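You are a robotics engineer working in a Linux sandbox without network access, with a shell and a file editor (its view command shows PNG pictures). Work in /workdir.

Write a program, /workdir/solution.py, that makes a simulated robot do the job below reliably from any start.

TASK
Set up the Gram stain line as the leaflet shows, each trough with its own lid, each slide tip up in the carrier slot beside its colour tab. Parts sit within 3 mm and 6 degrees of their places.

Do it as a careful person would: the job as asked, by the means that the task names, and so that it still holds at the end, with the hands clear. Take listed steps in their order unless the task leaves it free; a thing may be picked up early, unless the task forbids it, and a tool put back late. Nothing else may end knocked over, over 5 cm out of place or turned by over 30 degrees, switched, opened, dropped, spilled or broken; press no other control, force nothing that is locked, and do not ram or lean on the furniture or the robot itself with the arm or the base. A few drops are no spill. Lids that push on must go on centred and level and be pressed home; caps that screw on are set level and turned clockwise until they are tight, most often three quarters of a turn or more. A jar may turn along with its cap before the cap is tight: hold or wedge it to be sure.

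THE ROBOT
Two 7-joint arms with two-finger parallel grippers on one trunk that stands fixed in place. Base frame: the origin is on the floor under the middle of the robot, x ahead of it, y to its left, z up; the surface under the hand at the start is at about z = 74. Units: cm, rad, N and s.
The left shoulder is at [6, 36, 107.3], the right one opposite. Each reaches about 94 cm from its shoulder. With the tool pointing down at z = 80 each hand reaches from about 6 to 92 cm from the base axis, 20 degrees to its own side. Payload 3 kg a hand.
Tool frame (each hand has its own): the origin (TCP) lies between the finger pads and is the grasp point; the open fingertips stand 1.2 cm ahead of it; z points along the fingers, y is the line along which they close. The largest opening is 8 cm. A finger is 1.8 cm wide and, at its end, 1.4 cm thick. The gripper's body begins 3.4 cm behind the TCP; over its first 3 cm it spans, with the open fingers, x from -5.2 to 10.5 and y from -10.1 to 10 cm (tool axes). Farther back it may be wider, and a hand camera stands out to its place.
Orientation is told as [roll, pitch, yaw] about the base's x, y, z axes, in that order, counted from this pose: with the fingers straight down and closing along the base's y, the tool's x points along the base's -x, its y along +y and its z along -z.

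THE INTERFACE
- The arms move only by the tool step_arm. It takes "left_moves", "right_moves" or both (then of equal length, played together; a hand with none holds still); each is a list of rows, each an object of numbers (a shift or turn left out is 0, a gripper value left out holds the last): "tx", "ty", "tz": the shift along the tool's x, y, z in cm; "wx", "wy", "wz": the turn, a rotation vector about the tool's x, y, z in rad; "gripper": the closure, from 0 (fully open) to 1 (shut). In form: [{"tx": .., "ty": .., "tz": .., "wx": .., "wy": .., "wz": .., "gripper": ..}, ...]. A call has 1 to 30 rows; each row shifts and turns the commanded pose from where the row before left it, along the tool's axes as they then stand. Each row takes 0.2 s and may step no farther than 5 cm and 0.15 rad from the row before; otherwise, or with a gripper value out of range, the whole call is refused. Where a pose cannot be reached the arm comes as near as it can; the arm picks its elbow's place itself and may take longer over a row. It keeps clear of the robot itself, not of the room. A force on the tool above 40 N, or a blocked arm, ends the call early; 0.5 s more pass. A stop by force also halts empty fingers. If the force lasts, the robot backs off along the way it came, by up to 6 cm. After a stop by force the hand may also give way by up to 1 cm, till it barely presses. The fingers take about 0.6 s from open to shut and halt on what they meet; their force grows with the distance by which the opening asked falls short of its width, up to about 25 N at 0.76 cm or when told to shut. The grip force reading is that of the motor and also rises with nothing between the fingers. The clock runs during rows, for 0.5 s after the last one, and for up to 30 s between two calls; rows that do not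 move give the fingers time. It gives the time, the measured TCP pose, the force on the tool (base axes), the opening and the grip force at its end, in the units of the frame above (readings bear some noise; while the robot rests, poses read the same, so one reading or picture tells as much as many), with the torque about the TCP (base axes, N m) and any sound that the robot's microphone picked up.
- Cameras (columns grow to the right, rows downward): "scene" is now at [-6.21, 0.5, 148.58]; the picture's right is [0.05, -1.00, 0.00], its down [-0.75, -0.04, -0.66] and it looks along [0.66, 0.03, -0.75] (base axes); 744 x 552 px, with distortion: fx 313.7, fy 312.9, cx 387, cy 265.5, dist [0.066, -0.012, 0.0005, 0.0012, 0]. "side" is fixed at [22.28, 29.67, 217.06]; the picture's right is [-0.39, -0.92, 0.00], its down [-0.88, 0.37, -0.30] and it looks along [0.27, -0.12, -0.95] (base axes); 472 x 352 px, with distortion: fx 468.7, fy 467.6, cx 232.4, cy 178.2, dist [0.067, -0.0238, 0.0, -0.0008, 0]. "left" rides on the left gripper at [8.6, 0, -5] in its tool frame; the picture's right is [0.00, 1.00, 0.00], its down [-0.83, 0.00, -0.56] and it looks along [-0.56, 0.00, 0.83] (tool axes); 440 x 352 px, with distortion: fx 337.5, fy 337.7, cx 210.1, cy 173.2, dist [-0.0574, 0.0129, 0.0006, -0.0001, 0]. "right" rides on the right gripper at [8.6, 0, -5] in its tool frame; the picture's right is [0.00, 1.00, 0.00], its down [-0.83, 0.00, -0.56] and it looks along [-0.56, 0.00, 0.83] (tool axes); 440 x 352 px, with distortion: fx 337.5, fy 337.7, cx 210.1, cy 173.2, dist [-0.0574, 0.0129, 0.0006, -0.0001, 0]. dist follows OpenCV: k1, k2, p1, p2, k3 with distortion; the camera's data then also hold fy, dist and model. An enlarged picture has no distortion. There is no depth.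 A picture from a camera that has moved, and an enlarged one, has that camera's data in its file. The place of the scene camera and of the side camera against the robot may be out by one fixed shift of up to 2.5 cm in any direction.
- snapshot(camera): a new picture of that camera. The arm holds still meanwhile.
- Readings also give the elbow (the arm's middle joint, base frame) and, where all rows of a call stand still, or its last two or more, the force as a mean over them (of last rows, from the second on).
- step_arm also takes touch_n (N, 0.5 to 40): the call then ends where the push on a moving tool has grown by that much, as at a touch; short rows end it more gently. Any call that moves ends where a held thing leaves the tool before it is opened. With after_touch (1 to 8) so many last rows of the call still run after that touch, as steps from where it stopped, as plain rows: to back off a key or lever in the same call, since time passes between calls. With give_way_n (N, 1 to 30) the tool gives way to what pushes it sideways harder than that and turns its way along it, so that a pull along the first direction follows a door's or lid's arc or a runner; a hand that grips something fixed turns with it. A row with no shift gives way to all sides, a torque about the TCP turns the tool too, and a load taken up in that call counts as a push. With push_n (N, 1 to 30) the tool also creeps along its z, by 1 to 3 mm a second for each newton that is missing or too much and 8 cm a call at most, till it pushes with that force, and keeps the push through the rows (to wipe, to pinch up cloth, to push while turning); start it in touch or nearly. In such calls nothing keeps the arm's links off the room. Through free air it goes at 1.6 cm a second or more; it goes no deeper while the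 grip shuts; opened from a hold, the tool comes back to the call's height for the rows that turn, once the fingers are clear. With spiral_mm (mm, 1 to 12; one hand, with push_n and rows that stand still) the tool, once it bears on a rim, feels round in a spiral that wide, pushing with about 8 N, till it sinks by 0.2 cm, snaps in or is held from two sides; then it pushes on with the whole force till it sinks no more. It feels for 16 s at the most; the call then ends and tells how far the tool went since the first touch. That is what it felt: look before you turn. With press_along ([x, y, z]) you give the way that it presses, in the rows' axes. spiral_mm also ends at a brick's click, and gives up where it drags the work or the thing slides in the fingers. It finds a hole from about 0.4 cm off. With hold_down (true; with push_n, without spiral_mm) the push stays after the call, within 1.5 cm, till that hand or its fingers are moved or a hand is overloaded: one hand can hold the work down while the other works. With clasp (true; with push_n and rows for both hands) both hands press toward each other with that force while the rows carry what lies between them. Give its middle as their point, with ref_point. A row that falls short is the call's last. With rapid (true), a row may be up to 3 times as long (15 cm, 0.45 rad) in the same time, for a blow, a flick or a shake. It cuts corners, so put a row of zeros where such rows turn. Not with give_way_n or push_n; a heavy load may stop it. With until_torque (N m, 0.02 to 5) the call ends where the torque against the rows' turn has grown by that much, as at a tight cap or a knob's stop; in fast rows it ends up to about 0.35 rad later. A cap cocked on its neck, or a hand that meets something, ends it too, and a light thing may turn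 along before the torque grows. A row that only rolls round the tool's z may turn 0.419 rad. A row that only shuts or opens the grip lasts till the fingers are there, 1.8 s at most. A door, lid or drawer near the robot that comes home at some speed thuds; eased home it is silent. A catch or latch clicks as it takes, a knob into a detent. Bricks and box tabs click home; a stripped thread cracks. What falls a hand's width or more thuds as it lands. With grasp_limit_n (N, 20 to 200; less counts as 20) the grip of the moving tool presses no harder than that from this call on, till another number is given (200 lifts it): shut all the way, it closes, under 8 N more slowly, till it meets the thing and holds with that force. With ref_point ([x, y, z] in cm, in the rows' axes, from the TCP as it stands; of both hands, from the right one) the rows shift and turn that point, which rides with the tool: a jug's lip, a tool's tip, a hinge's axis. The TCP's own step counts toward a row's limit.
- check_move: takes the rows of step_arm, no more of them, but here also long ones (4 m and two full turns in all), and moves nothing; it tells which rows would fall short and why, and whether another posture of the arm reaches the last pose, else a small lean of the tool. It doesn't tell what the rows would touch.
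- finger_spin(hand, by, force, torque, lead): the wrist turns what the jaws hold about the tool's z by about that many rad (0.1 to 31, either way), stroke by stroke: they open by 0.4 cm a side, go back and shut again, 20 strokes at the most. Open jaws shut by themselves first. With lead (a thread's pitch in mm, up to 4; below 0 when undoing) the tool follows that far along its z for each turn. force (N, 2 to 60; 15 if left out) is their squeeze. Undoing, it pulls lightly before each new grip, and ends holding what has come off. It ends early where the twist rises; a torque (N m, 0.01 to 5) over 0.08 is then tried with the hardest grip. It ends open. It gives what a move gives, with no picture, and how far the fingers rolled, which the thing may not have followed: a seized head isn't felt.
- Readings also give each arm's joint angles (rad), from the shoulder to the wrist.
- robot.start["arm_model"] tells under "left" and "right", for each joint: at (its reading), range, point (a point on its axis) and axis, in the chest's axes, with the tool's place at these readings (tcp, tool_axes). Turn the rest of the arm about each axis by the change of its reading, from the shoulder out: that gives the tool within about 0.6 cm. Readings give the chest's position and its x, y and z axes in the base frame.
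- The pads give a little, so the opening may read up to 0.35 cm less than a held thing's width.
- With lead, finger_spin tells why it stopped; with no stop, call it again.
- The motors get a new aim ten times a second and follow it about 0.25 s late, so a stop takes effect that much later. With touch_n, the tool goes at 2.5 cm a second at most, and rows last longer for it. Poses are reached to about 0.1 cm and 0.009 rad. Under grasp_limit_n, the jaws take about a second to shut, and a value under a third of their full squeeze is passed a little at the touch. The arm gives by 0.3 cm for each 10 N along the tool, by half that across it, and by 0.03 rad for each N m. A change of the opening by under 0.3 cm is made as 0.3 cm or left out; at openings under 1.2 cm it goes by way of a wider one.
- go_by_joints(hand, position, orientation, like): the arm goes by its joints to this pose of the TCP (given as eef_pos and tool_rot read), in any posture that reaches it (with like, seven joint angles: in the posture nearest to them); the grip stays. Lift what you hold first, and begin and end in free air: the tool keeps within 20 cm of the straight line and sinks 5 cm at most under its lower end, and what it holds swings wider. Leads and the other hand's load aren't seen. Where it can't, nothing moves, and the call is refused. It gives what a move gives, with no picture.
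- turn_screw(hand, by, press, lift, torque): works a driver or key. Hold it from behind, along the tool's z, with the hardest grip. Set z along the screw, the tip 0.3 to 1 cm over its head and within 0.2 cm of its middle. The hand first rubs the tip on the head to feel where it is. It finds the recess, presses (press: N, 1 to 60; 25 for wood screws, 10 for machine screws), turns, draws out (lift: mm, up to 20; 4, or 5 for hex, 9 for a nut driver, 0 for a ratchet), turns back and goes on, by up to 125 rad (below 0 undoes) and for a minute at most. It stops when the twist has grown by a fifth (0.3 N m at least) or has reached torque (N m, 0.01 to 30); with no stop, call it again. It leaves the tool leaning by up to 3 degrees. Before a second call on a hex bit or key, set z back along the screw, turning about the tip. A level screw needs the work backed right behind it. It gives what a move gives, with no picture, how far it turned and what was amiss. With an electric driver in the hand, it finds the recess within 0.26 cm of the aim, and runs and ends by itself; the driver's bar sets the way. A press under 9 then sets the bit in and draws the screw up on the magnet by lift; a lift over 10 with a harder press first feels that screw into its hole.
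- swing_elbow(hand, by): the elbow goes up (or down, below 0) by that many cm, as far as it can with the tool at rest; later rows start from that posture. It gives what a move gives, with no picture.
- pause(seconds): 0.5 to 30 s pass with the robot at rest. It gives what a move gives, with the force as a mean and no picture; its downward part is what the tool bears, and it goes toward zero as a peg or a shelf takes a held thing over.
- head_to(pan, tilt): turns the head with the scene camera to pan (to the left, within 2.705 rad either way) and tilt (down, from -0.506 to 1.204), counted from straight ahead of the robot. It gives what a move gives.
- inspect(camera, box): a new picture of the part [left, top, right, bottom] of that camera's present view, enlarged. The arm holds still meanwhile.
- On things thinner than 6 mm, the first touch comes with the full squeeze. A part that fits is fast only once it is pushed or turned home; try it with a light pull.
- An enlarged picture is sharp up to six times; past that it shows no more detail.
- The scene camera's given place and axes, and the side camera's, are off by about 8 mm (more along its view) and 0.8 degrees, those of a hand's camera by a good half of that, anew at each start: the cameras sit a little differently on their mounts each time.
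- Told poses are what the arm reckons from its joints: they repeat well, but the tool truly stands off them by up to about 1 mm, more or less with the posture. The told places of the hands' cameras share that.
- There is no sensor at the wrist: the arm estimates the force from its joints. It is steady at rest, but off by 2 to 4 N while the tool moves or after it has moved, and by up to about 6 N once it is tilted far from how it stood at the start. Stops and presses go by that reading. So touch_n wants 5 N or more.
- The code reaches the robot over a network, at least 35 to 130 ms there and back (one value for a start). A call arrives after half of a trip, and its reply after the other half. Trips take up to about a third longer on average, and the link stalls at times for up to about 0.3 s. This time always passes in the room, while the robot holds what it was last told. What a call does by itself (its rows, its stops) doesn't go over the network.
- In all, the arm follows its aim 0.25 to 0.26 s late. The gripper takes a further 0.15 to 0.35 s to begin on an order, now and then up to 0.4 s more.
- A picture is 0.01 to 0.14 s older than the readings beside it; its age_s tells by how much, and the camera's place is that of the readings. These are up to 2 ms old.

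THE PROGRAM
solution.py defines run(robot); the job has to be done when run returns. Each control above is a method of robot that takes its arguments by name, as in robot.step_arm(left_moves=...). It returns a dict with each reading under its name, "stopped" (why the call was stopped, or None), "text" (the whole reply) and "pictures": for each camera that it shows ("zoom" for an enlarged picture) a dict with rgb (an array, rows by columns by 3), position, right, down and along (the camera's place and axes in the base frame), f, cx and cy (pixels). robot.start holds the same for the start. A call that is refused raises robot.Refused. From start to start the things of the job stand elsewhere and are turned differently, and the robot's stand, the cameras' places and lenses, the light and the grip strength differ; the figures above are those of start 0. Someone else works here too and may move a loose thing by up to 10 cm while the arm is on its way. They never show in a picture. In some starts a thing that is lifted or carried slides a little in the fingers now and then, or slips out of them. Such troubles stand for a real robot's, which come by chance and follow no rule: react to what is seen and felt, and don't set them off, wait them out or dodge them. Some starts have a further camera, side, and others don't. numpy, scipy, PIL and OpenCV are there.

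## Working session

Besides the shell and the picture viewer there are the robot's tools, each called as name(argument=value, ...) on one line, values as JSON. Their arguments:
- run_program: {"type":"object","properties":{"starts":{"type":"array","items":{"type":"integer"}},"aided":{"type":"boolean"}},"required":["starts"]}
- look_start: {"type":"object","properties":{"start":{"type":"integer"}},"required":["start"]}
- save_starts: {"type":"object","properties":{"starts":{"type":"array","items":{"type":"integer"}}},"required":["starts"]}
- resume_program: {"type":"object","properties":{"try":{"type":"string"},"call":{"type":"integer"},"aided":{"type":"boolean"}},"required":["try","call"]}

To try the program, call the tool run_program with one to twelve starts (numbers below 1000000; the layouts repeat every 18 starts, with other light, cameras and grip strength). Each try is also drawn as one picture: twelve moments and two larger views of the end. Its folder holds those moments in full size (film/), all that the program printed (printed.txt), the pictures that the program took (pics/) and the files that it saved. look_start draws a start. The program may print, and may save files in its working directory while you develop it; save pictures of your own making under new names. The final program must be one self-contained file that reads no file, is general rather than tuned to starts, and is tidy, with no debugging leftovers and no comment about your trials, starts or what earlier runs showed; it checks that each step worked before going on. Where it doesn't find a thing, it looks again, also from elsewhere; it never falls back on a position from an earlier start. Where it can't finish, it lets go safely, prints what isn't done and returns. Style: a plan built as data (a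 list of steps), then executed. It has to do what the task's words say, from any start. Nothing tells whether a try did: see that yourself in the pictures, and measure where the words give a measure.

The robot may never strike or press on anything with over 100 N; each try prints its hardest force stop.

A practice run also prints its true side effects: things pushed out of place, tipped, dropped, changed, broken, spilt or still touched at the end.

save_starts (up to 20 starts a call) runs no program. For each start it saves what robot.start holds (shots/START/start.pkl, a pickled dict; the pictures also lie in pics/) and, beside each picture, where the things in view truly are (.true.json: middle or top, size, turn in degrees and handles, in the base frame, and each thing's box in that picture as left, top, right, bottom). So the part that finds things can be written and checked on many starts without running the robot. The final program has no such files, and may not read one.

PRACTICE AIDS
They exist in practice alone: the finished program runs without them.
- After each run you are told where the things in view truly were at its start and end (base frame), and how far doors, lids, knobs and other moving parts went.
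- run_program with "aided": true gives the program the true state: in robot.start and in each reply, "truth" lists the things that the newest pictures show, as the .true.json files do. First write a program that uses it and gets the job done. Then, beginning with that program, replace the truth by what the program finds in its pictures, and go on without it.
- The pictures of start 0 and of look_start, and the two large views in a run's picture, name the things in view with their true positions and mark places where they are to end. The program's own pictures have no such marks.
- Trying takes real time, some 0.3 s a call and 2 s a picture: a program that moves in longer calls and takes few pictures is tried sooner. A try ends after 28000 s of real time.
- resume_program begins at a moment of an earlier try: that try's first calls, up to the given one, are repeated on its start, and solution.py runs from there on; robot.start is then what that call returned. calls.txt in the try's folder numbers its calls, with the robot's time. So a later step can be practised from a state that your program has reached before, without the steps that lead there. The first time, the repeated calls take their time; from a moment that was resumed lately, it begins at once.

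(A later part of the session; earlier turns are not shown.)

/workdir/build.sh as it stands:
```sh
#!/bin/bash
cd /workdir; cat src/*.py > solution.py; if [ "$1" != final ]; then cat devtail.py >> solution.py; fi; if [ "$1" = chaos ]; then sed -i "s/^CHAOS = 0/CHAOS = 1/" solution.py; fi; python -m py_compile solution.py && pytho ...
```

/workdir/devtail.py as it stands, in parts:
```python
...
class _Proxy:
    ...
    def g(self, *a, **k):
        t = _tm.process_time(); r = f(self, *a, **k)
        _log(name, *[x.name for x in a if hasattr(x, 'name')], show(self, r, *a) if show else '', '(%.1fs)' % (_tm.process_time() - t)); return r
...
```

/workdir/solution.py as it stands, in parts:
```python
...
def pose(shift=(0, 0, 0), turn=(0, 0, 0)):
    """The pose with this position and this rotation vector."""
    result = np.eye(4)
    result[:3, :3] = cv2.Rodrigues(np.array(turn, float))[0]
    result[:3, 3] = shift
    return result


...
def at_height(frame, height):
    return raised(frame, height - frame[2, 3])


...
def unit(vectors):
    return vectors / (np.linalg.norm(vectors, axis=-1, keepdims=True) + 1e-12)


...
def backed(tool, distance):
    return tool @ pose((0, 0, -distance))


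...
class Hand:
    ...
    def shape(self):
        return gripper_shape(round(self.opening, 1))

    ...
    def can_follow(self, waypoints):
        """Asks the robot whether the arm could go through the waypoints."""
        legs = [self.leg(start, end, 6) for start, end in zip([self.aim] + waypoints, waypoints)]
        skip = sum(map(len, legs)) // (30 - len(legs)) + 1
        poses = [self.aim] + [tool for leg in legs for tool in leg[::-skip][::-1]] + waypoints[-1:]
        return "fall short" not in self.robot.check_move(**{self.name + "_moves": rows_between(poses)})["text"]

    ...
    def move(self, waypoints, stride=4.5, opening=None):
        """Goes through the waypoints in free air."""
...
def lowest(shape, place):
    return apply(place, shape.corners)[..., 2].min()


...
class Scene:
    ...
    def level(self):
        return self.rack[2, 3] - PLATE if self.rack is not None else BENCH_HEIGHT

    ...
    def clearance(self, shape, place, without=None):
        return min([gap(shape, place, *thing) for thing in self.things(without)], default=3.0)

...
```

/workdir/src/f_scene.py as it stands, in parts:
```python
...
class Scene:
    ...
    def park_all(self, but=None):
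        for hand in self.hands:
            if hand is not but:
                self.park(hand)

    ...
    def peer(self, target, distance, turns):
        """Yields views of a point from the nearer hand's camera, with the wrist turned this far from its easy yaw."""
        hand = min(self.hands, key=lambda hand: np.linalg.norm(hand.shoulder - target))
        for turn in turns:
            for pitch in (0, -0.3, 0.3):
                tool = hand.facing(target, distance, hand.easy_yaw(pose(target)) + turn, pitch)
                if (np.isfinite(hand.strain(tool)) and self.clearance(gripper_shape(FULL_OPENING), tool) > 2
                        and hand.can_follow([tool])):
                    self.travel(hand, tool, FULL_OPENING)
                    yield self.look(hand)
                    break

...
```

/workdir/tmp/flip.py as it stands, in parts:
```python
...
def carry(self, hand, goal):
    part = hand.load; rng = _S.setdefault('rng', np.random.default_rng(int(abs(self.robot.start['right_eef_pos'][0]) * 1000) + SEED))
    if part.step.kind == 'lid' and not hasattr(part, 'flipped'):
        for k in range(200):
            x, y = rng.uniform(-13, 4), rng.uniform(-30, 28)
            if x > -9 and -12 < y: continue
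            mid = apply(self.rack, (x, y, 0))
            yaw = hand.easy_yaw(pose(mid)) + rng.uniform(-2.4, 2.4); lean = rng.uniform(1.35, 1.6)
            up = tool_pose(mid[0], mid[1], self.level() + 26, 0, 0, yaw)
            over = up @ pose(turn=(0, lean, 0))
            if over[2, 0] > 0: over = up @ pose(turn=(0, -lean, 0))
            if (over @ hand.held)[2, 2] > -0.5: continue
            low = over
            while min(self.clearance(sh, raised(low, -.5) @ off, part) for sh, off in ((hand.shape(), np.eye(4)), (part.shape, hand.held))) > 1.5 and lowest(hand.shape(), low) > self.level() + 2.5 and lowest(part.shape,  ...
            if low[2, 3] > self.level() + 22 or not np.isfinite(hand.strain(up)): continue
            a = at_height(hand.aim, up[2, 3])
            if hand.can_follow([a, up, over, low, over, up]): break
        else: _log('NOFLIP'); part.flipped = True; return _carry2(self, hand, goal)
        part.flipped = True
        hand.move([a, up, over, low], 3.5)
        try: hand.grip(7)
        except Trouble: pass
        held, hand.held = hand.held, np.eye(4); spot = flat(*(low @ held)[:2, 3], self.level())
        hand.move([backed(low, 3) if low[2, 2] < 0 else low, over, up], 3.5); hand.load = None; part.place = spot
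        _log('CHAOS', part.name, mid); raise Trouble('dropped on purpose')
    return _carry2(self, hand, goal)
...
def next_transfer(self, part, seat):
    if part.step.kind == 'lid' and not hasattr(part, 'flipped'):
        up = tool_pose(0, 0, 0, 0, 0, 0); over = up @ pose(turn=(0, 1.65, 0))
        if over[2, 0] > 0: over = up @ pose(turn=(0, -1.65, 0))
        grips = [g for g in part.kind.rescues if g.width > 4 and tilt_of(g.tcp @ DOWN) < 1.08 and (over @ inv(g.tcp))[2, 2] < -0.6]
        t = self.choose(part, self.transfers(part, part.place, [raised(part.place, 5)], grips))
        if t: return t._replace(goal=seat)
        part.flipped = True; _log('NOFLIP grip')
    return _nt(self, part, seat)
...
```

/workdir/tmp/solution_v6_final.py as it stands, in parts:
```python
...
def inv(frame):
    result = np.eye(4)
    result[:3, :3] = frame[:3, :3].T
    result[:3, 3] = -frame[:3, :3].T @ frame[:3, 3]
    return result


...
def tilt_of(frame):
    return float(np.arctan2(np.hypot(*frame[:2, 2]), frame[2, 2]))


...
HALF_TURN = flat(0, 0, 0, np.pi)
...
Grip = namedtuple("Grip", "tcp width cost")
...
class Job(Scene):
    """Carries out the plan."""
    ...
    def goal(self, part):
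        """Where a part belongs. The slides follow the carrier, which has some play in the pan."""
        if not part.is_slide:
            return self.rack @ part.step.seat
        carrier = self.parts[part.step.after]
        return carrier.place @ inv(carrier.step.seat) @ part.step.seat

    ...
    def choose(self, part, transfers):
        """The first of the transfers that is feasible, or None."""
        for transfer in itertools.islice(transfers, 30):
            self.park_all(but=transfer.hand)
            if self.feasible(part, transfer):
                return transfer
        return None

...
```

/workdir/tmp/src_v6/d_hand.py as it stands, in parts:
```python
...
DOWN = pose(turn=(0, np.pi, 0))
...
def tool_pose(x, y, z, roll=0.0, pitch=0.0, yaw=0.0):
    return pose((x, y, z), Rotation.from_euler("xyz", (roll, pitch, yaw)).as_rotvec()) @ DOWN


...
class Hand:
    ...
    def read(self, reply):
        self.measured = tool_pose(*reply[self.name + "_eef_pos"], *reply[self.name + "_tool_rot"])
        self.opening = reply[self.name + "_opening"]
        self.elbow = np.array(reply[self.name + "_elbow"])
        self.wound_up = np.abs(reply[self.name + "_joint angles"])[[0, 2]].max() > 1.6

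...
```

```bash
cd /workdir && python - <<'E'
s=open('src/f_scene.py').read()
s=s.replace("""        hand = min(self.hands, key=lambda hand: np.linalg.norm(hand.shoulder - target))
        for turn in turns:""","""        hand = min(self.hands, key=lambda hand: np.linalg.norm(hand.shoulder - target))
        self.park_all(but=hand)
        for turn in turns:""")
open('src/f_scene.py','w').write(s)
s=open('tmp/flip.py').read()
s=s.replace("grips = [g for g in part.kind.rescues if g.width > 4 and tilt_of(g.tcp @ DOWN) < 1.08 and (over @ inv(g.tcp))[2, 2] < -0.6]",
"grips = [Grip(side @ tool_pose(o, 0, 1.25 + 1.2 * np.cos(l) + 0.9 * abs(np.sin(l)), 0, l, 0), 1.4, 0) for o in (0, -.6, .6) for l in (-.75, .75, -.65, .65) for side in (np.eye(4), HALF_TURN)]\n        grips = [g for g in grips if (over @ inv(g.tcp))[2, 2] < -0.6]")
s+='''
_p3 = Job.prepare
def prepare(self):
    _p3(self); p = self.parts['trough', 'red']; p.place, p.seated, p.lost = self.goal(p), True, False
Job.prepare = prepare
'''
open('tmp/flip.py','w').write(s)
E
cat tmp/mc3.py | head -60; sed -n 60,135p src/d_hand.py
```

```text
from tmp.mc import *
def one3(seed):
    rng=np.random.default_rng(seed); j,part=scene(('lid','brown')); pts=dense(part.shape)
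    dx=rng.choice([-25,-15,-5,0,5]); j.rack=pose((dx,0,0))@j.rack; j.stand=pose((dx,0,0))@j.stand
    for p in j.parts.values():
        if p.place is not None: p.place=pose((dx,0,0))@p.place
    while True:
        n=rng.choice([1,2,3],p=[.5,.25,.25]); pl=at_height(j.rack@flat(rng.uniform(-16,8),rng.uniform(-32,32),0,rng.uniform(-np.pi,np.pi)),74)@part.postures[n]
        c=min(s.distance(apply(inv(p)@pl,pts)) for s,p in j.things(part))
        if 0.02<c<6: break
    part.place=pl; t=time.process_time(); q=inv(j.rack)@pl@part.shape.middle; out='%d dx%d n%d %s yaw %.0f gap %.1f:'%(seed,dx,n,q[:2,3].round(0),np.degrees(yaw_of(q)),c)
    for k in range(3):
        try: tr=j.next_transfer(part,j.goal(part))
        except Trouble: out+=' NONE'; break
        out+=' | %s w%.1f lean %.2f>%.2f tilt %.0f'%(tr.hand.name[0],tr.grip.width,tilt_of(part.place@tr.grip.tcp@DOWN),tilt_of(tr.goal@tr.grip.tcp@DOWN),np.degrees(tilt_of(tr.goal)))
        if tilt_of(tr.goal)<1.4: break
        part.place=tr.goal
    return out+' (%.0fs)'%(time.process_time()-t)
if __name__=='__main__':
    with Pool(2) as P:
        for r in P.imap(one3,range(int(sys.argv[1])),1): print(r,flush=True)
        for tolerance in (0.5, 0.25, 0.15):
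            off = contrast(colours / np.median(chosen, 0).clip(1), np.ones(3))
            chosen = colours[off <= max(tolerance, np.quantile(off, 0.2))]
        self.bench_colour = chosen.mean(0).clip(1)


class Hand:
    """One arm with its gripper and camera.

    `aim` is the pose that the tool was last sent to, and `refuge` where its load is put down after a trouble.
    """

    def __init__(self, robot, name):
        self.robot, self.name = robot, name
        self.side = 1 if name == "left" else -1
        self.shoulder = np.add(robot.start["chest position"], robot.start["arm_model"][name]["point"][0])
        self.rest = tool_pose(self.shoulder[0] + 26, self.shoulder[1] + 14 * self.side, BENCH_HEIGHT + 30)
        self.camera = Camera()
        self.load = self.held = self.refuge = None
        self.read(robot.start)
        self.aim = self.measured

    def read(self, reply):
        self.measured = tool_pose(*reply[self.name + "_eef_pos"], *reply[self.name + "_tool_rot"])
        self.opening = reply[self.name + "_opening"]
        self.elbow = np.array(reply[self.name + "_elbow"])
        self.wound_up = np.abs(reply[self.name + "_joint angles"])[[0, 2]].max() > 1.6

    def resting(self):
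        return np.linalg.norm(self.aim - self.rest) < 1

    def shape(self):
        return gripper_shape(round(self.opening, 1))

    def easy_yaw(self, tool):
        """The yaw at which the wrist stands in the middle of its range."""
        x, y = tool[:2, 3] - self.shoulder[:2]
        return np.arctan2(y, x) - self.side * np.pi / 4

    def coordinates(self, tool):
        """The coordinates of a tool pose, with the twist in the wrist's range."""
        upright, easy = tool @ DOWN, self.easy_yaw(tool)
        lean = tilt_of(upright) * unit(np.array([-upright[1, 2], upright[0, 2]]))
        return np.array([*tool[:3, 3], *lean, easy + wrap(yaw_of(pose(turn=(*-lean, 0)) @ upright) - easy)])

    def strain(self, tool):
        """How awkward a tool pose is for the arm: 0 if it is easy, infinite if it is out of reach."""
        if -tool[2, 2] < np.cos(MOST_LEAN):
            return np.inf
        flange = tool[:3, 3] - 20.7 * tool[:3, 2] - self.shoulder
        along = flange @ tool[:3, 2]
        stretch = np.hypot(along, np.linalg.norm(flange - along * tool[:3, 2]) - 8.8)
        across = -self.side * tool[1, 3] - 0.9 * (tool[0, 3] - 30)
        if stretch > 70.5 or across > 25:
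            return np.inf
        twist = abs(self.coordinates(tool)[5] - self.easy_yaw(tool))
        return np.inf if twist > 2.6 else float(
            1.5 * ramp(stretch, 66, 70.5) + 2 * ramp(stretch, 28, 18) + 3 * ramp(across, 10, 25)
            + 1.5 * ramp(twist, 1.6, 2.6) + 1.5 * tilt_of(tool @ DOWN))

    def effort(self, tool):
        """The strain of taking or leaving something with this tool pose."""
        strain = self.strain(tool)
        return max(strain, self.strain(raised(tool, 8))) if np.isfinite(strain) else strain

    def reaches(self, place):
        return np.isfinite(self.effort(tool_pose(*raised(place, 5)[:3, 3], yaw=self.easy_yaw(place))))

    def leg(self, start, end, stride):
        """The poses along a straight way that begins and ends gently and never winds the wrist past its range."""
        first, last = self.coordinates(start), self.coordinates(end)
        length = max(np.linalg.norm((last - first)[:3]) / stride, np.linalg.norm((last - first)[3:]) / 0.125)
        if length < 0.002:
            return []
        count = int(np.ceil(length)) + 2
        speeds = np.minimum(np.arange(1, count + 1), np.arange(count, 0, -1)).clip(max=3)
```

```bash
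cd /workdir && ./build.sh && (cat tmp/states.py; echo "SEED = 1"; cat tmp/flip.py) >> solution.py && python -m py_compile solution.py
```

```text
(no output)
```

resume_program(try="034_start10", call=117, aided=true)

```text
start 10: the program ran to its end; ended at 804 s after 289 calls; force stops 0; side effects: none; picture: runs/036_start10/film.png
truly, at the start (base frame, cm): purple stain trough middle [61.0, -47.0, 77.0], turned -117.0 degrees; purple trough lid middle [67.9, 34.7, 75.3], turned 155.0 degrees; brown stain trough middle [50.5, 22.8, 77.0], turned -89.0 degrees; brown trough lid middle [49.3, -45.2, 75.3], turned 167.0 degrees; white stain trough middle [70.7, -33.4, 77.0], turned 12.0 degrees; white trough lid middle [78.2, 16.6, 75.3], turned -94.0 degrees; red stain trough middle [54.2, 41.2, 77.0], turned -138.0 degrees; red trough lid middle [49.7, -28.8, 75.3], turned 47.0 degrees; drip pan middle [47.5, 4.0, 75.1], turned -18.0 degrees; slide carrier middle [47.7, -15.2, 75.7], turned -177.0 degrees; green-tipped slide middle [72.5, -8.8, 78.6], turned -90.0 degrees; pink-tipped slide middle [72.5, 8.0, 78.6], turned -90.0 degrees; blue-tipped slide middle [72.5, -20.0, 78.6], turned -90.0 degrees; yellow-tipped slide middle [72.3, -3.2, 78.6], turned -90.0 degrees; orange-tipped slide middle [72.5, 2.4, 78.6], turned -90.0 degrees; white-tipped slide middle [72.3, -14.4, 78.6], turned -90.0 degrees
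truly, at the end (base frame, cm): purple stain trough middle [60.3, 10.3, 77.5], turned -90.0 degrees; purple trough lid middle [60.3, 10.3, 81.1], turned -90.0 degrees; brown stain trough middle [60.2, 2.7, 77.5], turned -90.0 degrees; brown trough lid middle [60.2, 2.8, 81.1], turned 90.0 degrees; white stain trough middle [60.2, -4.9, 77.5], turned -90.0 degrees; white trough lid middle [60.3, -5.0, 81.1], turned -90.0 degrees; red stain trough middle [60.2, -12.5, 77.5], turned -90.0 degrees; red trough lid middle [60.2, -12.5, 81.1], turned 91.0 degrees; drip pan middle [46.5, 3.8, 75.1], turned -10.0 degrees; slide carrier middle [47.7, -15.2, 75.7], turned -177.0 degrees; green-tipped slide middle [72.5, -8.8, 78.6], turned -90.0 degrees; pink-tipped slide middle [72.5, 8.0, 78.6], turned -90.0 degrees; blue-tipped slide middle [72.6, -20.0, 78.6], turned -90.0 degrees; yellow-tipped slide middle [72.3, -3.2, 78.6], turned -90.0 degrees; orange-tipped slide middle [72.5, 2.4, 78.6], turned -90.0 degrees; white-tipped slide middle [72.3, -14.4, 78.6], turned -90.0 degrees
purple lid: dropped on purpose
purple lid: the fingers did not close on it
brown lid: it slipped out of the right hand
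brown lid: it slipped out of the right hand
brown lid: it slipped out of the right hand
red lid: dropped on purpose
The stain line is set up.
clock 804.1 real 721 calls 289
```

```bash
cd /workdir && cat > tmp/fl.sh <<'E'
grep -E "CHAOS|NOFLIP|IDENT|choose.*\(|^ *[0-9.]+ pick|release|inspect_seat|Trace" runs/$1/log.txt | grep -v "None" | sed -E "s/np.float64//; s/array//" | cut -c1-200
E
chmod +x tmp/fl.sh; tmp/fl.sh 036_start10
```

```text
  0.0 choose purple lid ('left', 1.4, '[67.94 34.76 81.64|0.000 0.650 -2.007]', '[67.94 34.76 76.64|0.000 0.650 -2.007]') (0.1s)
221.2 pick purple lid (True, '[67.90 34.79 73.83|0.002 0.000 1.140]', 'TRUE [67.9, 34.7, 75.3] yaw 155.0 tilt 0 z [74.0, 76.6]') (0.4s)
237.7 CHAOS purple lid [49.93 19.7  74.39]
240.6 release left purple lid ('[50.87 17.48 73.89|0.000 0.000 0.000]', 'TRUE [52.1, 11.4, 75.8] yaw -180.0 tilt 12 z [74.1, 77.6]') (0.0s)
263.6 IDENT purple lid 4 target [52.87 11.48 75.19] (([52.18, 11.5 , 75.68]), 'tilt 12') TRUE [52.1, 11.4, 75.8] yaw -180.0 tilt 12 z [74.1, 77.6] (30s)
298.8 choose purple lid ('right', (4.761813056160911), '[46.26 23.56 75.66|0.000 0.100 1.575]', '[52.24 15.90 75.79|-0.000 0.093 1.578]') (3.9s)
318.4 pick purple lid (True, '[52.21 11.44 74.40|0.203 0.006 -1.566]', 'TRUE [52.1, 11.4, 75.8] yaw -180.0 tilt 12 z [74.1, 77.6]') (0.3s)
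329.4 release right purple lid ('[46.56 19.29 74.27|0.202 -0.001 -1.566]', 'TRUE [46.2, 19.3, 75.3] yaw -180.0 tilt 0 z [74.0, 76.6]') (0.0s)
352.7 IDENT purple lid 4 target [46.56 19.29 75.19] (([46.27, 19.35, 75.15]), 'tilt 0') TRUE [46.2, 19.3, 75.3] yaw -180.0 tilt 0 z [74.0, 76.6] (7s)
352.7 choose purple lid ('left', 1.4, '[60.22 10.41 82.14|0.000 -0.000 0.004]', '[46.27 19.35 76.34|0.000 -0.000 -1.561]') (0.3s)
374.8 release left purple lid ('[46.24 19.33 73.85|-0.000 0.000 -1.561]', 'TRUE [53.0, 23.9, 75.3] yaw -179.0 tilt 0 z [74.0, 76.6]') (0.0s)
396.3 IDENT purple lid 4 target [52.74 23.83 75.19] (([53.03, 24.04, 75.14]), 'tilt 1') TRUE [53.0, 23.9, 75.3] yaw -179.0 tilt 0 z [74.0, 76.6] (5s)
396.3 choose purple lid ('left', 1.4, '[60.22 10.41 82.14|0.000 -0.000 0.004]', '[53.02 24.05 76.34|0.000 -0.000 -1.558]') (0.3s)
413.2 pick purple lid (True, '[53.01 23.98 73.81|0.003 -0.000 -1.555]', 'TRUE [53.0, 23.9, 75.3] yaw -179.0 tilt 0 z [74.0, 76.6]') (0.5s)
426.4 release left purple lid ('[60.35 10.36 79.55|-0.000 -0.001 -0.002]', 'TRUE [60.3, 10.3, 81.1] yaw -90.0 tilt 0 z [79.8, 82.4]') (0.0s)
426.4 inspect_seat purple lid (True, '[60.22 10.41 79.69|0.000 0.000 0.004]') (0.9s)
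432.5 choose brown lid ('right', 1.4, '[49.66 -45.05 81.64|0.000 0.650 1.353]', '[49.66 -45.05 76.64|0.000 0.650 1.353]') (0.1s)
443.0 pick brown lid (True, '[49.25 -45.16 73.87|0.001 -0.000 1.349]', 'TRUE [49.4, -45.2, 75.3] yaw 167.0 tilt 0 z [74.0, 76.6]') (0.8s)
448.3 release right brown lid ('[49.37 -45.12 90.52|0.000 -0.000 1.350]', 'TRUE [49.5, -45.4, 75.3] yaw -178.0 tilt 0 z [74.0, 76.6]') (0.0s)
466.9 IDENT brown lid 4 target [ 49.87 -45.62  75.19] (([ 49.41, -45.4 ,  75.24]), 'tilt 0') TRUE [49.5, -45.4, 75.3] yaw -178.0 tilt 0 z [74.0, 76.6] (5s)
466.9 choose brown lid ('right', 1.4, '[60.25 2.81 82.14|0.000 -0.000 0.004]', '[49.42 -45.39 76.34|0.000 -0.000 1.608]') (0.3s)
481.2 pick brown lid (True, '[49.37 -45.40 73.85|0.001 -0.000 1.608]', 'TRUE [49.5, -45.4, 75.3] yaw -178.0 tilt 0 z [74.0, 76.6]') (0.6s)
487.1 release right brown lid ('[51.51 -36.17 82.39|-0.001 0.009 1.303]', 'TRUE [50.5, -40.1, 75.3] yaw 179.0 tilt 0 z [74.0, 76.6]') (0.0s)
505.4 IDENT brown lid 4 target [ 50.51 -39.67  75.19] (([ 50.45, -40.11,  75.25]), 'tilt 0') TRUE [50.5, -40.1, 75.3] yaw 179.0 tilt 0 z [74.0, 76.6] (6s)
505.4 choose brown lid ('right', 1.4, '[60.25 2.81 82.14|0.000 -0.000 0.004]', '[50.46 -40.10 76.34|0.000 -0.000 1.545]') (0.3s)
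521.2 pick brown lid (True, '[50.44 -40.07 73.86|0.000 0.001 -1.602]', 'TRUE [50.5, -40.1, 75.3] yaw 179.0 tilt 0 z [74.0, 76.6]') (0.7s)
526.3 release right brown lid ('[50.44 -40.07 81.42|-0.000 0.000 -1.603]', 'TRUE [50.9, -40.0, 75.3] yaw 177.0 tilt 0 z [74.0, 76.6]') (0.0s)
526.3 NOFLIP grip
531.4 choose white lid ('left', 1.4, '[59.48 -4.79 82.14|0.000 -0.000 0.004]', '[77.29 16.81 76.34|-0.000 -0.000 -0.053]') (0.5s)
541.5 pick white lid (True, '[78.20 16.61 73.82|-0.001 0.000 -0.059]', 'TRUE [78.2, 16.5, 75.3] yaw -94.0 tilt 0 z [74.0, 76.6]') (0.7s)
554.0 release left white lid ('[60.24 -4.91 79.77|-0.000 -0.009 -0.001]', 'TRUE [60.3, -5.0, 81.1] yaw -90.0 tilt 0 z [79.8, 82.4]') (0.0s)
554.0 inspect_seat white lid (True, '[60.28 -4.79 79.69|0.000 0.000 0.004]') (0.9s)
559.1 choose red lid ('right', 1.4, '[50.36 -29.18 81.64|0.000 0.650 -0.745]', '[50.36 -29.18 76.64|0.000 0.650 -0.745]') (0.2s)
568.4 pick red lid (True, '[49.65 -28.74 73.88|-0.003 -0.000 2.388]', 'TRUE [49.7, -28.8, 75.3] yaw 47.0 tilt 0 z [74.0, 76.6]') (0.4s)
585.0 CHAOS red lid [ 55.66 -18.14  74.39]
588.2 release right red lid ('[57.38 -20.15 73.89|0.000 0.000 0.000]', 'TRUE [66.3, -20.5, 77.3] yaw 118.0 tilt 10 z [75.3, 79.2]') (0.0s)
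617.3 IDENT red lid 4 target [ 68.38 -21.15  75.19] (([ 66.25, -20.57,  77.22]), 'tilt 10') TRUE [66.3, -20.5, 77.3] yaw 118.0 tilt 10 z [75.3, 79.2] (27s)
653.6 choose red lid ('right', (4.785703684657504), '[66.73 -33.23 75.88|0.000 0.100 0.527]', '[65.57 -21.03 77.56|-0.000 0.049 0.502]') (4.1s)
679.0 pick red lid (True, '[66.41 -20.63 75.88|-0.163 -0.051 0.502]', 'TRUE [66.3, -20.5, 77.3] yaw 118.0 tilt 10 z [75.3, 79.2]') (0.4s)
692.0 release right red lid ('[67.69 -32.94 74.22|-0.163 0.001 0.523]', 'TRUE [67.5, -32.8, 75.3] yaw 120.0 tilt 0 z [74.0, 76.6]') (0.0s)
714.6 IDENT red lid 4 target [ 67.69 -32.44  75.19] (([ 67.46, -32.78,  75.22]), 'tilt 0') TRUE [67.5, -32.8, 75.3] yaw 120.0 tilt 0 z [74.0, 76.6] (6s)
714.6 choose red lid ('right', 1.4, '[60.31 -12.39 82.14|0.000 -0.000 0.004]', '[67.46 -32.79 76.34|0.000 -0.000 0.524]') (0.3s)
732.5 pick red lid (True, '[67.50 -32.78 73.85|-0.002 -0.000 0.520]', 'TRUE [67.5, -32.8, 75.3] yaw 120.0 tilt 0 z [74.0, 76.6]') (0.7s)
744.7 release right red lid ('[60.30 -12.45 79.71|-0.004 -0.000 0.004]', 'TRUE [60.2, -12.5, 81.1] yaw 91.0 tilt 0 z [79.8, 82.4]') (0.0s)
744.7 inspect_seat red lid (True, '[60.31 -12.39 79.69|0.000 0.000 0.004]') (0.8s)
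765.1 IDENT brown lid 4 target [ 50.94 -40.07  75.19] (([ 50.85, -39.98,  75.25]), 'tilt 0') TRUE [50.9, -40.0, 75.3] yaw 177.0 tilt 0 z [74.0, 76.6] (8s)
765.1 choose brown lid ('right', 1.4, '[59.45 2.81 82.14|0.000 -0.000 0.004]', '[50.82 -40.78 76.34|0.000 -0.000 1.523]') (1.0s)
783.6 pick brown lid (True, '[50.77 -39.88 73.86|0.002 -0.000 1.528]', 'TRUE [50.9, -40.0, 75.3] yaw 177.0 tilt 0 z [74.0, 76.6]') (0.9s)
798.1 release right brown lid ('[60.32 2.87 79.73|0.001 0.002 -0.001]', 'TRUE [60.2, 2.8, 81.1] yaw 90.0 tilt 0 z [79.8, 82.4]') (0.0s)
798.1 inspect_seat brown lid (True, '[60.25 2.81 79.69|0.000 0.000 0.004]') (0.8s)
```

```bash
cd /workdir && python - <<'E'
s=open('tmp/flip.py').read()
s=s.replace("if over[2, 0] > 0: over","if over[2, 0] < 0: over")
s=s.replace("lean = rng.uniform(1.35, 1.6)","lean = rng.uniform(1.5, 1.62)")
s=s.replace("self.level() + 26","self.level() + 22").replace("self.level() + 22 or","self.level() + 10 or")
s=s.replace("[2, 2] > -0.5: continue","[2, 2] > -0.2: continue")
s=s.replace("for l in (-.75, .75, -.65, .65)","for l in (-.42, .42, -.35, .35)").replace("[2, 2] < -0.6]","[2, 2] < -0.3]")
s=s.replace("lowest(hand.shape(), low) > self.level() + 2.5 and lowest(part.shape, low @ hand.held) > self.level() + 2","lowest(hand.shape(), low) > self.level() + 2 and lowest(part.shape, low @ hand.held) > self.level() + 1")
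s=s.replace("if hand.can_follow([a, up, over, low, over, up]): break","""away = pose((*(-9 * unit(low[:2, 2])), 0)) @ low
            if min(self.clearance(hand.shape(), pose((*(-d * unit(low[:2, 2])), 0)) @ low, part) for d in (3, 6, 9)) < 1.5: continue
            if hand.can_follow([a, up, over, low, away, at_height(away, up[2, 3]), up]): break""")
s=s.replace("hand.move([backed(low, 3) if low[2, 2] < 0 else low, over, up], 3.5)","hand.move([away, at_height(away, up[2, 3]), up], 3.5)")
s=s.replace("for k in range(200)","for k in range(600)").replace("x, y = rng.uniform(-13, 4), rng.uniform(-30, 28)","x, y = rng.uniform(-13, 4), rng.uniform(-36, 36)").replace("if x > -9 and -12 < y: continue","if x > -9 and -12 < y < 23: continue")
open('tmp/flip.py','w').write(s)
E
./build.sh && (cat tmp/states.py; echo "SEED = 1"; cat tmp/flip.py) >> solution.py && python -m py_compile solution.py
```

```text
(no output)
```

resume_program(try="034_start5", call=140, aided=true)

```text
start 5: the program ran to its end; ended at 862 s after 264 calls; force stops 0; side effects: none; picture: runs/037_start5/film.png
truly, at the start (base frame, cm): purple stain trough middle [75.6, -47.7, 77.0], turned -104.0 degrees; purple trough lid middle [81.9, 39.9, 75.3], turned -57.0 degrees; brown stain trough middle [54.2, 24.9, 77.0], turned 51.0 degrees; brown trough lid middle [57.5, -47.9, 75.3], turned -1.0 degrees; white stain trough middle [71.5, -36.1, 77.0], turned -77.0 degrees; white trough lid middle [72.5, 20.6, 75.3], turned -103.0 degrees; red stain trough middle [56.5, 42.3, 77.0], turned -35.0 degrees; red trough lid middle [51.2, -33.3, 75.3], turned -159.0 degrees; drip pan middle [50.9, 10.4, 75.1], turned 15.0 degrees; slide carrier middle [51.9, -7.6, 75.7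], turned 1.0 degrees; green-tipped slide middle [77.6, -8.8, 78.6], turned -90.0 degrees; pink-tipped slide middle [77.5, 8.0, 78.6], turned -90.0 degrees; blue-tipped slide middle [77.6, -20.0, 78.6], turned -90.0 degrees; yellow-tipped slide middle [77.3, -3.2, 78.6], turned -90.0 degrees; orange-tipped slide middle [77.5, 2.4, 78.6], turned -90.0 degrees; white-tipped slide middle [77.3, -14.4, 78.6], turned -90.0 degrees
truly, at the end (base frame, cm): purple stain trough middle [65.2, 10.3, 77.5], turned -90.0 degrees; purple trough lid middle [65.2, 10.3, 81.1], turned -90.0 degrees; brown stain trough middle [65.2, 2.7, 77.5], turned 90.0 degrees; brown trough lid middle [65.2, 2.7, 81.1], turned -90.0 degrees; white stain trough middle [65.3, -4.9, 77.5], turned -90.0 degrees; white trough lid middle [65.3, -4.9, 81.1], turned -90.0 degrees; red stain trough middle [65.2, -12.5, 77.5], turned -90.0 degrees; red trough lid middle [65.2, -12.4, 81.1], turned 90.0 degrees; drip pan middle [50.9, 10.4, 75.1], turned 15.0 degrees; slide carrier middle [51.9, -7.6, 75.7], turned 1.0 degrees; green-tipped slide middle [77.6, -8.8, 78.6], turned -90.0 degrees; pink-tipped slide middle [77.5, 8.0, 78.6], turned -90.0 degrees; blue-tipped slide middle [77.6, -20.0, 78.6], turned -90.0 degrees; yellow-tipped slide middle [77.3, -3.2, 78.6], turned -90.0 degrees; orange-tipped slide middle [77.5, 2.4, 78.6], turned -90.0 degrees; white-tipped slide middle [77.3, -14.4, 78.6], turned -90.0 degrees
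purple lid: dropped on purpose
brown lid: dropped on purpose
red lid: dropped on purpose
The stain line is set up.
clock 862.0 real 1118 calls 264
```

```bash
cd /workdir && tmp/fl.sh 037_start5
```

```text
  0.0 choose purple lid ('left', 1.4, '[81.87 39.84 81.68|-0.000 -0.350 0.575]', '[81.87 39.84 76.68|-0.000 -0.350 0.575]') (0.1s)
277.2 pick purple lid (True, '[82.02 39.97 73.88|-0.004 -0.001 0.575]', 'TRUE [81.9, 40.0, 75.3] yaw -57.0 tilt 0 z [74.0, 76.6]') (0.7s)
300.2 CHAOS purple lid [53.58 27.7  74.49]
303.4 release left purple lid ('[55.80 29.18 73.99|0.000 0.000 0.000]', 'TRUE [57.7, 31.9, 75.4] yaw 76.0 tilt 137 z [72.8, 78.0]') (0.0s)
334.2 IDENT purple lid 4 target [58.8  32.68 75.29] (([57.69, 31.78, 75.35]), 'tilt 135') TRUE [57.7, 31.9, 75.4] yaw 76.0 tilt 137 z [72.8, 78.0] (34s)
369.1 choose purple lid ('left', 3.6, '[58.15 37.30 78.10|0.000 -0.671 -1.569]', '[57.29 30.16 75.73|-0.010 0.788 -1.818]') (1.4s)
382.2 pick purple lid (True, '[57.94 32.67 76.17|2.369 0.000 -0.237]', 'TRUE [57.7, 31.9, 75.4] yaw 76.0 tilt 137 z [72.8, 78.0]') (0.3s)
394.8 release left purple lid ('[58.07 38.16 75.41|0.894 0.002 -0.003]', 'TRUE [58.1, 38.8, 75.3] yaw -90.0 tilt 0 z [74.0, 76.6]') (0.0s)
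424.6 IDENT purple lid 4 target [57.57 38.66 75.29] (([58.09, 38.72, 75.28]), 'tilt 0') TRUE [58.1, 38.8, 75.3] yaw -90.0 tilt 0 z [74.0, 76.6] (7s)
424.6 choose purple lid ('left', 1.4, '[65.20 10.24 82.24|0.000 -0.000 0.002]', '[58.09 38.72 76.44|-0.000 -0.000 -0.001]') (0.4s)
442.2 pick purple lid (True, '[58.14 38.77 73.89|-0.002 0.001 0.001]', 'TRUE [58.1, 38.9, 75.3] yaw -90.0 tilt 0 z [74.0, 76.6]') (0.9s)
455.0 release left purple lid ('[65.17 10.33 79.64|0.004 0.001 0.000]', 'TRUE [65.2, 10.3, 81.1] yaw -90.0 tilt 0 z [79.8, 82.4]') (0.0s)
455.0 inspect_seat purple lid (True, '[65.20 10.24 79.79|0.000 0.000 0.002]') (1.0s)
461.2 choose brown lid ('right', 1.4, '[57.63 -48.02 81.68|0.000 -0.350 1.568]', '[57.63 -48.02 76.68|0.000 -0.350 1.568]') (0.1s)
472.0 pick brown lid (True, '[57.43 -47.70 73.87|-0.002 -0.001 1.552]', 'TRUE [57.5, -47.9, 75.3] yaw -1.0 tilt 0 z [74.0, 76.6]') (1.0s)
493.1 CHAOS brown lid [ 56.26 -40.6   74.49]
496.3 release right brown lid ('[55.44 -38.06 73.99|0.000 0.000 0.000]', 'TRUE [56.3, -44.9, 75.3] yaw -129.0 tilt 180 z [74.0, 76.6]') (0.0s)
516.1 IDENT brown lid 4 target [ 57.44 -45.56  75.29] (([ 56.24, -44.86,  75.15]), 'tilt 179') TRUE [56.3, -44.9, 75.3] yaw -129.0 tilt 180 z [74.0, 76.6] (29s)
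551.3 choose brown lid ('right', (4.8), '[53.97 -54.51 83.54|-0.000 -1.046 -0.522]', '[59.83 -47.73 76.20|-0.031 0.786 -0.701]') (1.6s)
563.0 pick brown lid (True, '[56.24 -44.81 76.48|3.122 0.001 -0.677]', 'TRUE [56.3, -44.9, 75.3] yaw -129.0 tilt 180 z [74.0, 76.6]') (0.4s)
578.7 release right brown lid ('[54.85 -55.02 79.51|0.014 -1.325 2.597]', 'TRUE [54.1, -54.4, 75.3] yaw -112.0 tilt 0 z [74.0, 76.6]') (0.0s)
606.2 IDENT brown lid 4 target [ 54.35 -54.52  75.29] (([ 54.04, -54.33,  75.21]), 'tilt 0') TRUE [54.1, -54.4, 75.3] yaw -112.0 tilt 0 z [74.0, 76.6] (8s)
606.2 choose brown lid ('right', 1.4, '[65.21 2.64 82.24|0.000 -0.000 0.002]', '[54.05 -54.33 76.44|-0.000 -0.000 -0.393]') (0.6s)
627.2 pick brown lid (True, '[54.07 -54.36 73.88|0.002 0.000 -0.396]', 'TRUE [54.1, -54.4, 75.3] yaw -113.0 tilt 0 z [74.0, 76.6]') (0.7s)
641.8 release right brown lid ('[65.25 2.67 79.73|-0.000 0.001 0.003]', 'TRUE [65.2, 2.7, 81.1] yaw -90.0 tilt 0 z [79.8, 82.4]') (0.0s)
641.8 inspect_seat brown lid (True, '[65.21 2.64 79.79|0.000 0.000 0.002]') (0.7s)
641.8 NOFLIP grip
648.6 choose white lid ('left', 3.6, '[65.23 -4.96 82.24|0.000 -0.000 -1.569]', '[72.53 20.53 76.44|0.000 -0.000 -1.788]') (0.6s)
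659.7 pick white lid (True, '[72.52 20.40 73.94|-0.000 0.002 2.925]', 'TRUE [72.5, 20.6, 75.3] yaw -103.0 tilt 0 z [74.0, 76.6]') (0.6s)
673.7 release left white lid ('[65.25 -5.02 79.70|0.003 0.004 -3.141]', 'TRUE [65.3, -4.9, 81.1] yaw -90.0 tilt 0 z [79.8, 82.4]') (0.0s)
673.7 inspect_seat white lid (True, '[65.23 -4.96 79.79|0.000 0.000 0.002]') (1.4s)
680.5 choose red lid ('right', 1.4, '[51.39 -33.43 81.68|-0.000 -0.350 1.938]', '[51.39 -33.43 76.68|-0.000 -0.350 1.938]') (0.2s)
691.9 pick red lid (True, '[51.13 -33.24 73.90|-0.001 0.000 1.931]', 'TRUE [51.2, -33.3, 75.3] yaw -159.0 tilt 0 z [74.0, 76.6]') (1.0s)
708.9 CHAOS red lid [ 52.53 -31.51  74.49]
712.1 release right red lid ('[53.76 -33.73 73.99|0.000 0.000 0.000]', 'TRUE [53.7, -34.0, 75.4] yaw -82.0 tilt 137 z [72.8, 78.0]') (0.0s)
731.5 IDENT red lid 4 target [ 54.76 -35.23  75.29] (([ 53.67, -33.84,  75.3 ]), 'tilt 136') TRUE [53.7, -34.0, 75.4] yaw -82.0 tilt 137 z [72.8, 78.0] (35s)
768.7 choose red lid ('right', 3.6, '[51.29 -39.25 78.10|0.000 -0.671 1.573]', '[53.45 -32.19 75.67|0.007 0.796 1.710]') (1.7s)
784.4 pick red lid (True, '[53.71 -34.74 76.14|-2.372 0.001 0.133]', 'TRUE [53.7, -34.0, 75.4] yaw -82.0 tilt 137 z [72.8, 78.0]') (0.5s)
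797.1 release right red lid ('[51.36 -40.13 75.51|-0.901 0.000 -0.001]', 'TRUE [51.4, -40.7, 75.3] yaw 90.0 tilt 0 z [74.0, 76.6]') (0.0s)
824.6 IDENT red lid 4 target [ 51.36 -40.63  75.29] (([ 51.27, -40.59,  75.26]), 'tilt 1') TRUE [51.4, -40.7, 75.3] yaw 90.0 tilt 0 z [74.0, 76.6] (6s)
824.6 choose red lid ('right', 1.4, '[65.24 -12.56 82.24|0.000 -0.000 0.002]', '[51.26 -40.59 76.44|0.000 -0.000 -0.005]') (0.5s)
843.0 pick red lid (True, '[51.30 -40.54 73.88|-0.002 0.000 -0.002]', 'TRUE [51.4, -40.7, 75.3] yaw 90.0 tilt 0 z [74.0, 76.6]') (0.7s)
856.0 release right red lid ('[65.25 -12.41 79.73|-0.002 0.000 0.006]', 'TRUE [65.2, -12.4, 81.1] yaw 90.0 tilt 0 z [79.8, 82.4]') (0.0s)
856.0 inspect_seat red lid (True, '[65.24 -12.56 79.79|0.000 0.000 0.002]') (1.0s)
```

resume_program(try="034_start14", call=135, aided=true)

```text
start 14: the program ran to its end; ended at 781 s after 227 calls; force stops 0; side effects: none; picture: runs/038_start14/film.png
truly, at the start (base frame, cm): purple stain trough middle [67.8, -34.9, 77.0], turned -55.0 degrees; purple trough lid middle [72.6, 51.6, 75.3], turned 76.0 degrees; brown stain trough middle [51.0, 35.3, 77.0], turned -101.0 degrees; brown trough lid middle [52.0, -28.9, 75.3], turned -79.0 degrees; white stain trough middle [66.6, -17.2, 77.0], turned -80.0 degrees; white trough lid middle [66.5, 36.4, 75.3], turned 73.0 degrees; red stain trough middle [53.5, 50.7, 77.0], turned -96.0 degrees; red trough lid middle [45.6, -16.3, 75.3], turned 169.0 degrees; drip pan middle [45.9, 23.1, 75.1], turned -174.0 degrees; slide carrier middle [45.9, 2.5, 75.7], turned -60.0 degrees; green-tipped slide middle [72.5, 6.2, 78.6], turned -90.0 degrees; pink-tipped slide middle [72.5, 23.0, 78.6], turned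 -90.0 degrees; blue-tipped slide middle [72.5, -5.0, 78.6], turned -90.0 degrees; yellow-tipped slide middle [72.2, 11.8, 78.6], turned -90.0 degrees; orange-tipped slide middle [72.5, 17.4, 78.6], turned -90.0 degrees; white-tipped slide middle [72.3, 0.6, 78.6], turned -90.0 degrees
truly, at the end (base frame, cm): purple stain trough middle [60.2, 25.3, 77.5], turned -90.0 degrees; purple trough lid middle [60.1, 25.3, 81.1], turned 90.0 degrees; brown stain trough middle [60.1, 17.8, 77.5], turned -90.0 degrees; brown trough lid middle [60.1, 17.8, 81.1], turned 90.0 degrees; white stain trough middle [60.2, 10.2, 77.5], turned -90.0 degrees; white trough lid middle [60.3, 10.2, 81.1], turned 90.0 degrees; red stain trough middle [60.2, 2.5, 77.5], turned -90.0 degrees; red trough lid middle [60.2, 2.5, 81.1], turned -90.0 degrees; drip pan middle [45.8, 23.4, 75.1], turned -175.0 degrees; slide carrier middle [45.9, 2.5, 75.7], turned -60.0 degrees; green-tipped slide middle [72.5, 6.2, 78.6], turned -90.0 degrees; pink-tipped slide middle [72.5, 23.0, 78.6], turned -90.0 degrees; blue-tipped slide middle [72.5, -5.0, 78.6], turned -90.0 degrees; yellow-tipped slide middle [72.2, 11.8, 78.6], turned -90.0 degrees; orange-tipped slide middle [72.5, 17.4, 78.6], turned -90.0 degrees; white-tipped slide middle [72.3, 0.6, 78.6], turned -90.0 degrees
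purple lid: dropped on purpose
brown lid: dropped on purpose
brown lid: the fingers did not close on it
red lid: dropped on purpose
The stain line is set up.
clock 780.5 real 885 calls 227
```

```bash
cd /workdir && tmp/fl.sh 038_start14
```

```text
  0.0 choose purple lid ('left', 1.4, '[72.61 51.67 81.68|0.000 -0.350 -0.237]', '[72.61 51.67 76.68|0.000 -0.350 -0.237]') (0.1s)
265.9 pick purple lid (True, '[72.79 51.55 73.91|0.001 0.001 2.897]', 'TRUE [72.6, 51.6, 75.3] yaw 76.0 tilt 0 z [74.0, 76.6]') (0.6s)
287.7 CHAOS purple lid [ 47.66 -16.16  74.49]
290.7 release left purple lid ('[50.34 -15.91 73.99|0.000 0.000 0.000]', 'TRUE [50.5, -16.2, 75.6] yaw -80.0 tilt 170 z [73.3, 77.9]') (0.0s)
312.0 IDENT purple lid 4 target [ 51.84 -16.41  75.29] (([ 50.41, -16.16,  75.41]), 'tilt 170') TRUE [50.5, -16.2, 75.6] yaw -80.0 tilt 170 z [73.3, 77.9] (34s)
349.7 choose purple lid ('left', (4.8), '[51.66 35.39 83.54|0.000 -1.046 -2.090]', '[46.13 -17.05 77.19|-0.069 0.621 -3.001]') (4.5s)
371.4 pick purple lid (True, '[50.79 -16.19 76.74|-3.089 0.164 0.194]', 'TRUE [50.5, -16.2, 75.6] yaw -79.0 tilt 170 z [73.3, 77.9]') (0.5s)
387.1 release left purple lid ('[51.19 34.55 79.20|-0.015 1.310 -2.107]', 'TRUE [52.4, 36.5, 75.3] yaw -30.0 tilt 0 z [74.0, 76.6]') (0.0s)
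410.3 IDENT purple lid 4 target [52.69 36.55 75.29] (([52.44, 36.43, 75.27]), 'tilt 0') TRUE [52.4, 36.5, 75.3] yaw -30.0 tilt 0 z [74.0, 76.6] (7s)
410.3 choose purple lid ('left', 1.4, '[60.24 25.28 82.24|0.000 -0.000 0.004]', '[52.44 36.43 76.44|0.000 -0.000 -2.096]') (0.4s)
430.0 pick purple lid (True, '[52.39 36.44 73.91|0.001 0.000 1.045]', 'TRUE [52.3, 36.5, 75.3] yaw -30.0 tilt 0 z [74.0, 76.6]') (0.6s)
444.2 release left purple lid ('[60.26 25.30 79.67|0.002 -0.004 3.141]', 'TRUE [60.1, 25.3, 81.1] yaw 90.0 tilt 0 z [79.8, 82.4]') (0.0s)
444.2 inspect_seat purple lid (True, '[60.24 25.28 79.79|0.000 0.000 0.004]') (1.0s)
448.3 choose brown lid ('right', 1.4, '[52.38 -29.02 81.68|-0.000 -0.350 0.196]', '[52.38 -29.02 76.68|-0.000 -0.350 0.196]') (0.1s)
458.4 pick brown lid (True, '[52.00 -28.91 73.87|-0.005 0.000 0.194]', 'TRUE [52.0, -28.9, 75.3] yaw -79.0 tilt 0 z [74.0, 76.6]') (1.1s)
476.1 CHAOS brown lid [ 52.07 -11.62  74.49]
479.3 release right brown lid ('[50.00 -9.89 73.99|0.000 0.000 0.000]', 'TRUE [46.2, -3.9, 75.4] yaw -52.0 tilt 137 z [72.8, 78.0]') (0.0s)
501.8 IDENT brown lid 4 target [47.   -3.39 75.29] (([46.17, -3.88, 75.26]), 'tilt 136') TRUE [46.2, -3.9, 75.4] yaw -52.0 tilt 137 z [72.8, 78.0] (26s)
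537.0 choose brown lid ('right', (3.8916875478660926), '[57.45 -20.71 75.75|0.000 -0.000 -0.519]', '[43.91 -6.18 75.57|-0.000 0.003 0.661]') (1.4s)
572.5 release right brown lid ('[46.79 -4.53 76.18|-2.374 -0.001 0.665]', 'TRUE [47.5, -6.6, 75.6] yaw 123.0 tilt 5 z [73.9, 77.3]') (0.0s)
591.8 IDENT brown lid 4 target [47.79 -7.03 75.29] (([47.41, -6.68, 75.46]), 'tilt 5') TRUE [47.5, -6.6, 75.6] yaw 123.0 tilt 5 z [73.9, 77.3] (5s)
591.8 choose brown lid ('right', 1.4, '[59.47 17.68 82.33|-0.000 -0.100 0.004]', '[46.64 -7.05 76.66|-0.089 -0.135 0.592]') (0.5s)
611.5 pick brown lid (True, '[47.56 -6.57 74.12|-0.086 -0.030 0.584]', 'TRUE [47.5, -6.5, 75.6] yaw 123.0 tilt 4 z [74.0, 77.2]') (0.4s)
624.1 release right brown lid ('[60.26 17.80 79.86|0.004 -0.015 0.007]', 'TRUE [60.1, 17.8, 81.1] yaw 90.0 tilt 0 z [79.8, 82.4]') (0.0s)
624.1 inspect_seat brown lid (True, '[60.27 17.68 79.79|0.000 0.000 0.004]') (0.8s)
624.1 NOFLIP grip
637.2 choose white lid ('left', 3.6, '[60.30 10.08 82.24|0.000 -0.000 -1.566]', '[66.46 36.40 76.44|0.000 -0.000 -1.867]') (0.4s)
648.2 pick white lid (True, '[66.58 36.30 73.94|-0.000 -0.002 2.843]', 'TRUE [66.5, 36.4, 75.3] yaw 73.0 tilt 0 z [74.0, 76.6]') (0.7s)
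661.2 release left white lid ('[60.26 10.13 79.68|-0.000 -0.004 -3.138]', 'TRUE [60.3, 10.2, 81.1] yaw 90.0 tilt 0 z [79.8, 82.4]') (0.0s)
661.2 inspect_seat white lid (True, '[60.30 10.08 79.79|0.000 0.000 0.004]') (1.1s)
661.2 choose red lid ('left', 1.4, '[45.92 -16.37 81.68|0.000 -0.350 -1.767]', '[45.92 -16.37 76.68|0.000 -0.350 -1.767]') (0.1s)
672.1 pick red lid (True, '[45.64 -17.04 73.92|0.000 0.000 1.393]', 'TRUE [45.6, -16.9, 75.3] yaw 170.0 tilt 0 z [74.0, 76.6]') (0.7s)
689.5 CHAOS red lid [47.45  2.98 74.49]
692.7 release left red lid ('[47.87 5.52 73.99|0.000 0.000 0.000]', 'TRUE [48.3, 13.0, 76.0] yaw -173.0 tilt 9 z [73.9, 78.1]') (0.0s)
714.8 IDENT red lid 4 target [48.87 13.02 75.29] (([48.4 , 12.92, 75.97]), 'tilt 9') TRUE [48.3, 13.0, 76.0] yaw -173.0 tilt 9 z [73.9, 78.1] (30s)
749.6 choose red lid ('right', 3.6, '[60.34 2.48 82.33|0.000 -0.100 1.575]', '[48.42 12.73 77.19|0.156 -0.103 0.109]') (2.0s)
761.1 pick red lid (True, '[48.31 13.13 74.66|-0.002 0.147 -1.447]', 'TRUE [48.3, 12.9, 76.1] yaw -173.0 tilt 8 z [74.0, 78.1]') (0.4s)
774.4 release right red lid ('[60.26 2.59 79.73|-0.002 0.001 0.006]', 'TRUE [60.2, 2.5, 81.1] yaw -90.0 tilt 0 z [79.8, 82.4]') (0.0s)
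774.4 inspect_seat red lid (True, '[60.34 2.48 79.79|0.000 0.000 0.004]') (0.8s)
```

```bash
cd /workdir && cat runs/0[123]*/printed.txt | grep -v "on purpose" | grep ":" | sed -E 's/^(purple|brown|white|red|teal|black|orange|yellow|blue|pink|green) //; s/(left|right) hand/hand/' | grep -vE "^(Trace|  |clock)" | sort | uniq -c | sort -rn | head -40; ./build.sh final; awk 'length>120 {print FILENAME": "FNR": "$0}' solution.py; wc -l solution.py
```

```text
     26 drip pan: it met something above its place
     24 trough: it met something above its place
     24 lid: it slipped out of the hand
     22 trough: it slipped out of the hand
     19 drip pan: it is not seen in the hand
     16 lid: the fingers did not close on it
     15 trough: the fingers did not close on it
     14 trough: it is not where it was
     12 trough: the hand met something on its way down
     11 carrier: no hand can take it to its place
     10 trough: it was not found
      8 trough: the right arm was stopped or fell short (None)
      7 lid: the hand met something on its way down
      6 carrier: it slipped out of the hand
      6 Not done: black carrier, white slide, orange slide, yellow slide, blue slide, pink slide, green slide
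      5 lid: the right arm was stopped or fell short (None)
      5 lid: it was not found
      5 lid: it does not go into its place
      5 carrier: it was not found
      4 trough: it has moved from where it was
      4 drip pan: no hand can take it to its place
      4 carrier: it is not where it was
      3 lid: it is not where it was
      3 drip pan: the fingers did not close on it
      3 drip pan: it was not found
      3 drip pan: it is not where it was
      3 carrier: the fingers did not close on it
      3 Not done: teal drip pan, black carrier, white slide, orange slide, yellow slide, blue slide, pink slide, green slide
      3 Interrupted: the right arm was stopped or fell short (None)
      2 slide: it does not go into its place
      2 lid: the left arm was stopped or fell short (None)
      2 lid: it has moved from where it was
      2 drip pan: it slipped out of the hand
      2 carrier: it has moved from where it was
      2 TypeError: unsupported operand type(s) for -: 'NoneType' and 'float'
      2 SystemError: dev budget
      2 Not done: brown trough, brown lid
      1 trough: the right arm was stopped or fell short (stopped in row 18 (hand): the force on the tool passed its limit at 46 N (the readings are from after the stop); the commanded pose is now the measured one)
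      1 trough: the right arm was stopped or fell short (stopped in row 17 (hand): the force on the tool passed its limit at 57 N (the readings are from after the stop); the commanded pose is now the measured one)
      1 trough: the right arm was stopped or fell short (stopped in row 17 (hand): the force on the tool passed its limit at 56 N (the readings are from after the stop); the commanded pose is now the measured one)
solution.py: 1398:         return self.transfers(part, origin, [spot @ brink for spot in spots for brink in part.brinks], part.kind.rescues)
1667 solution.py
```

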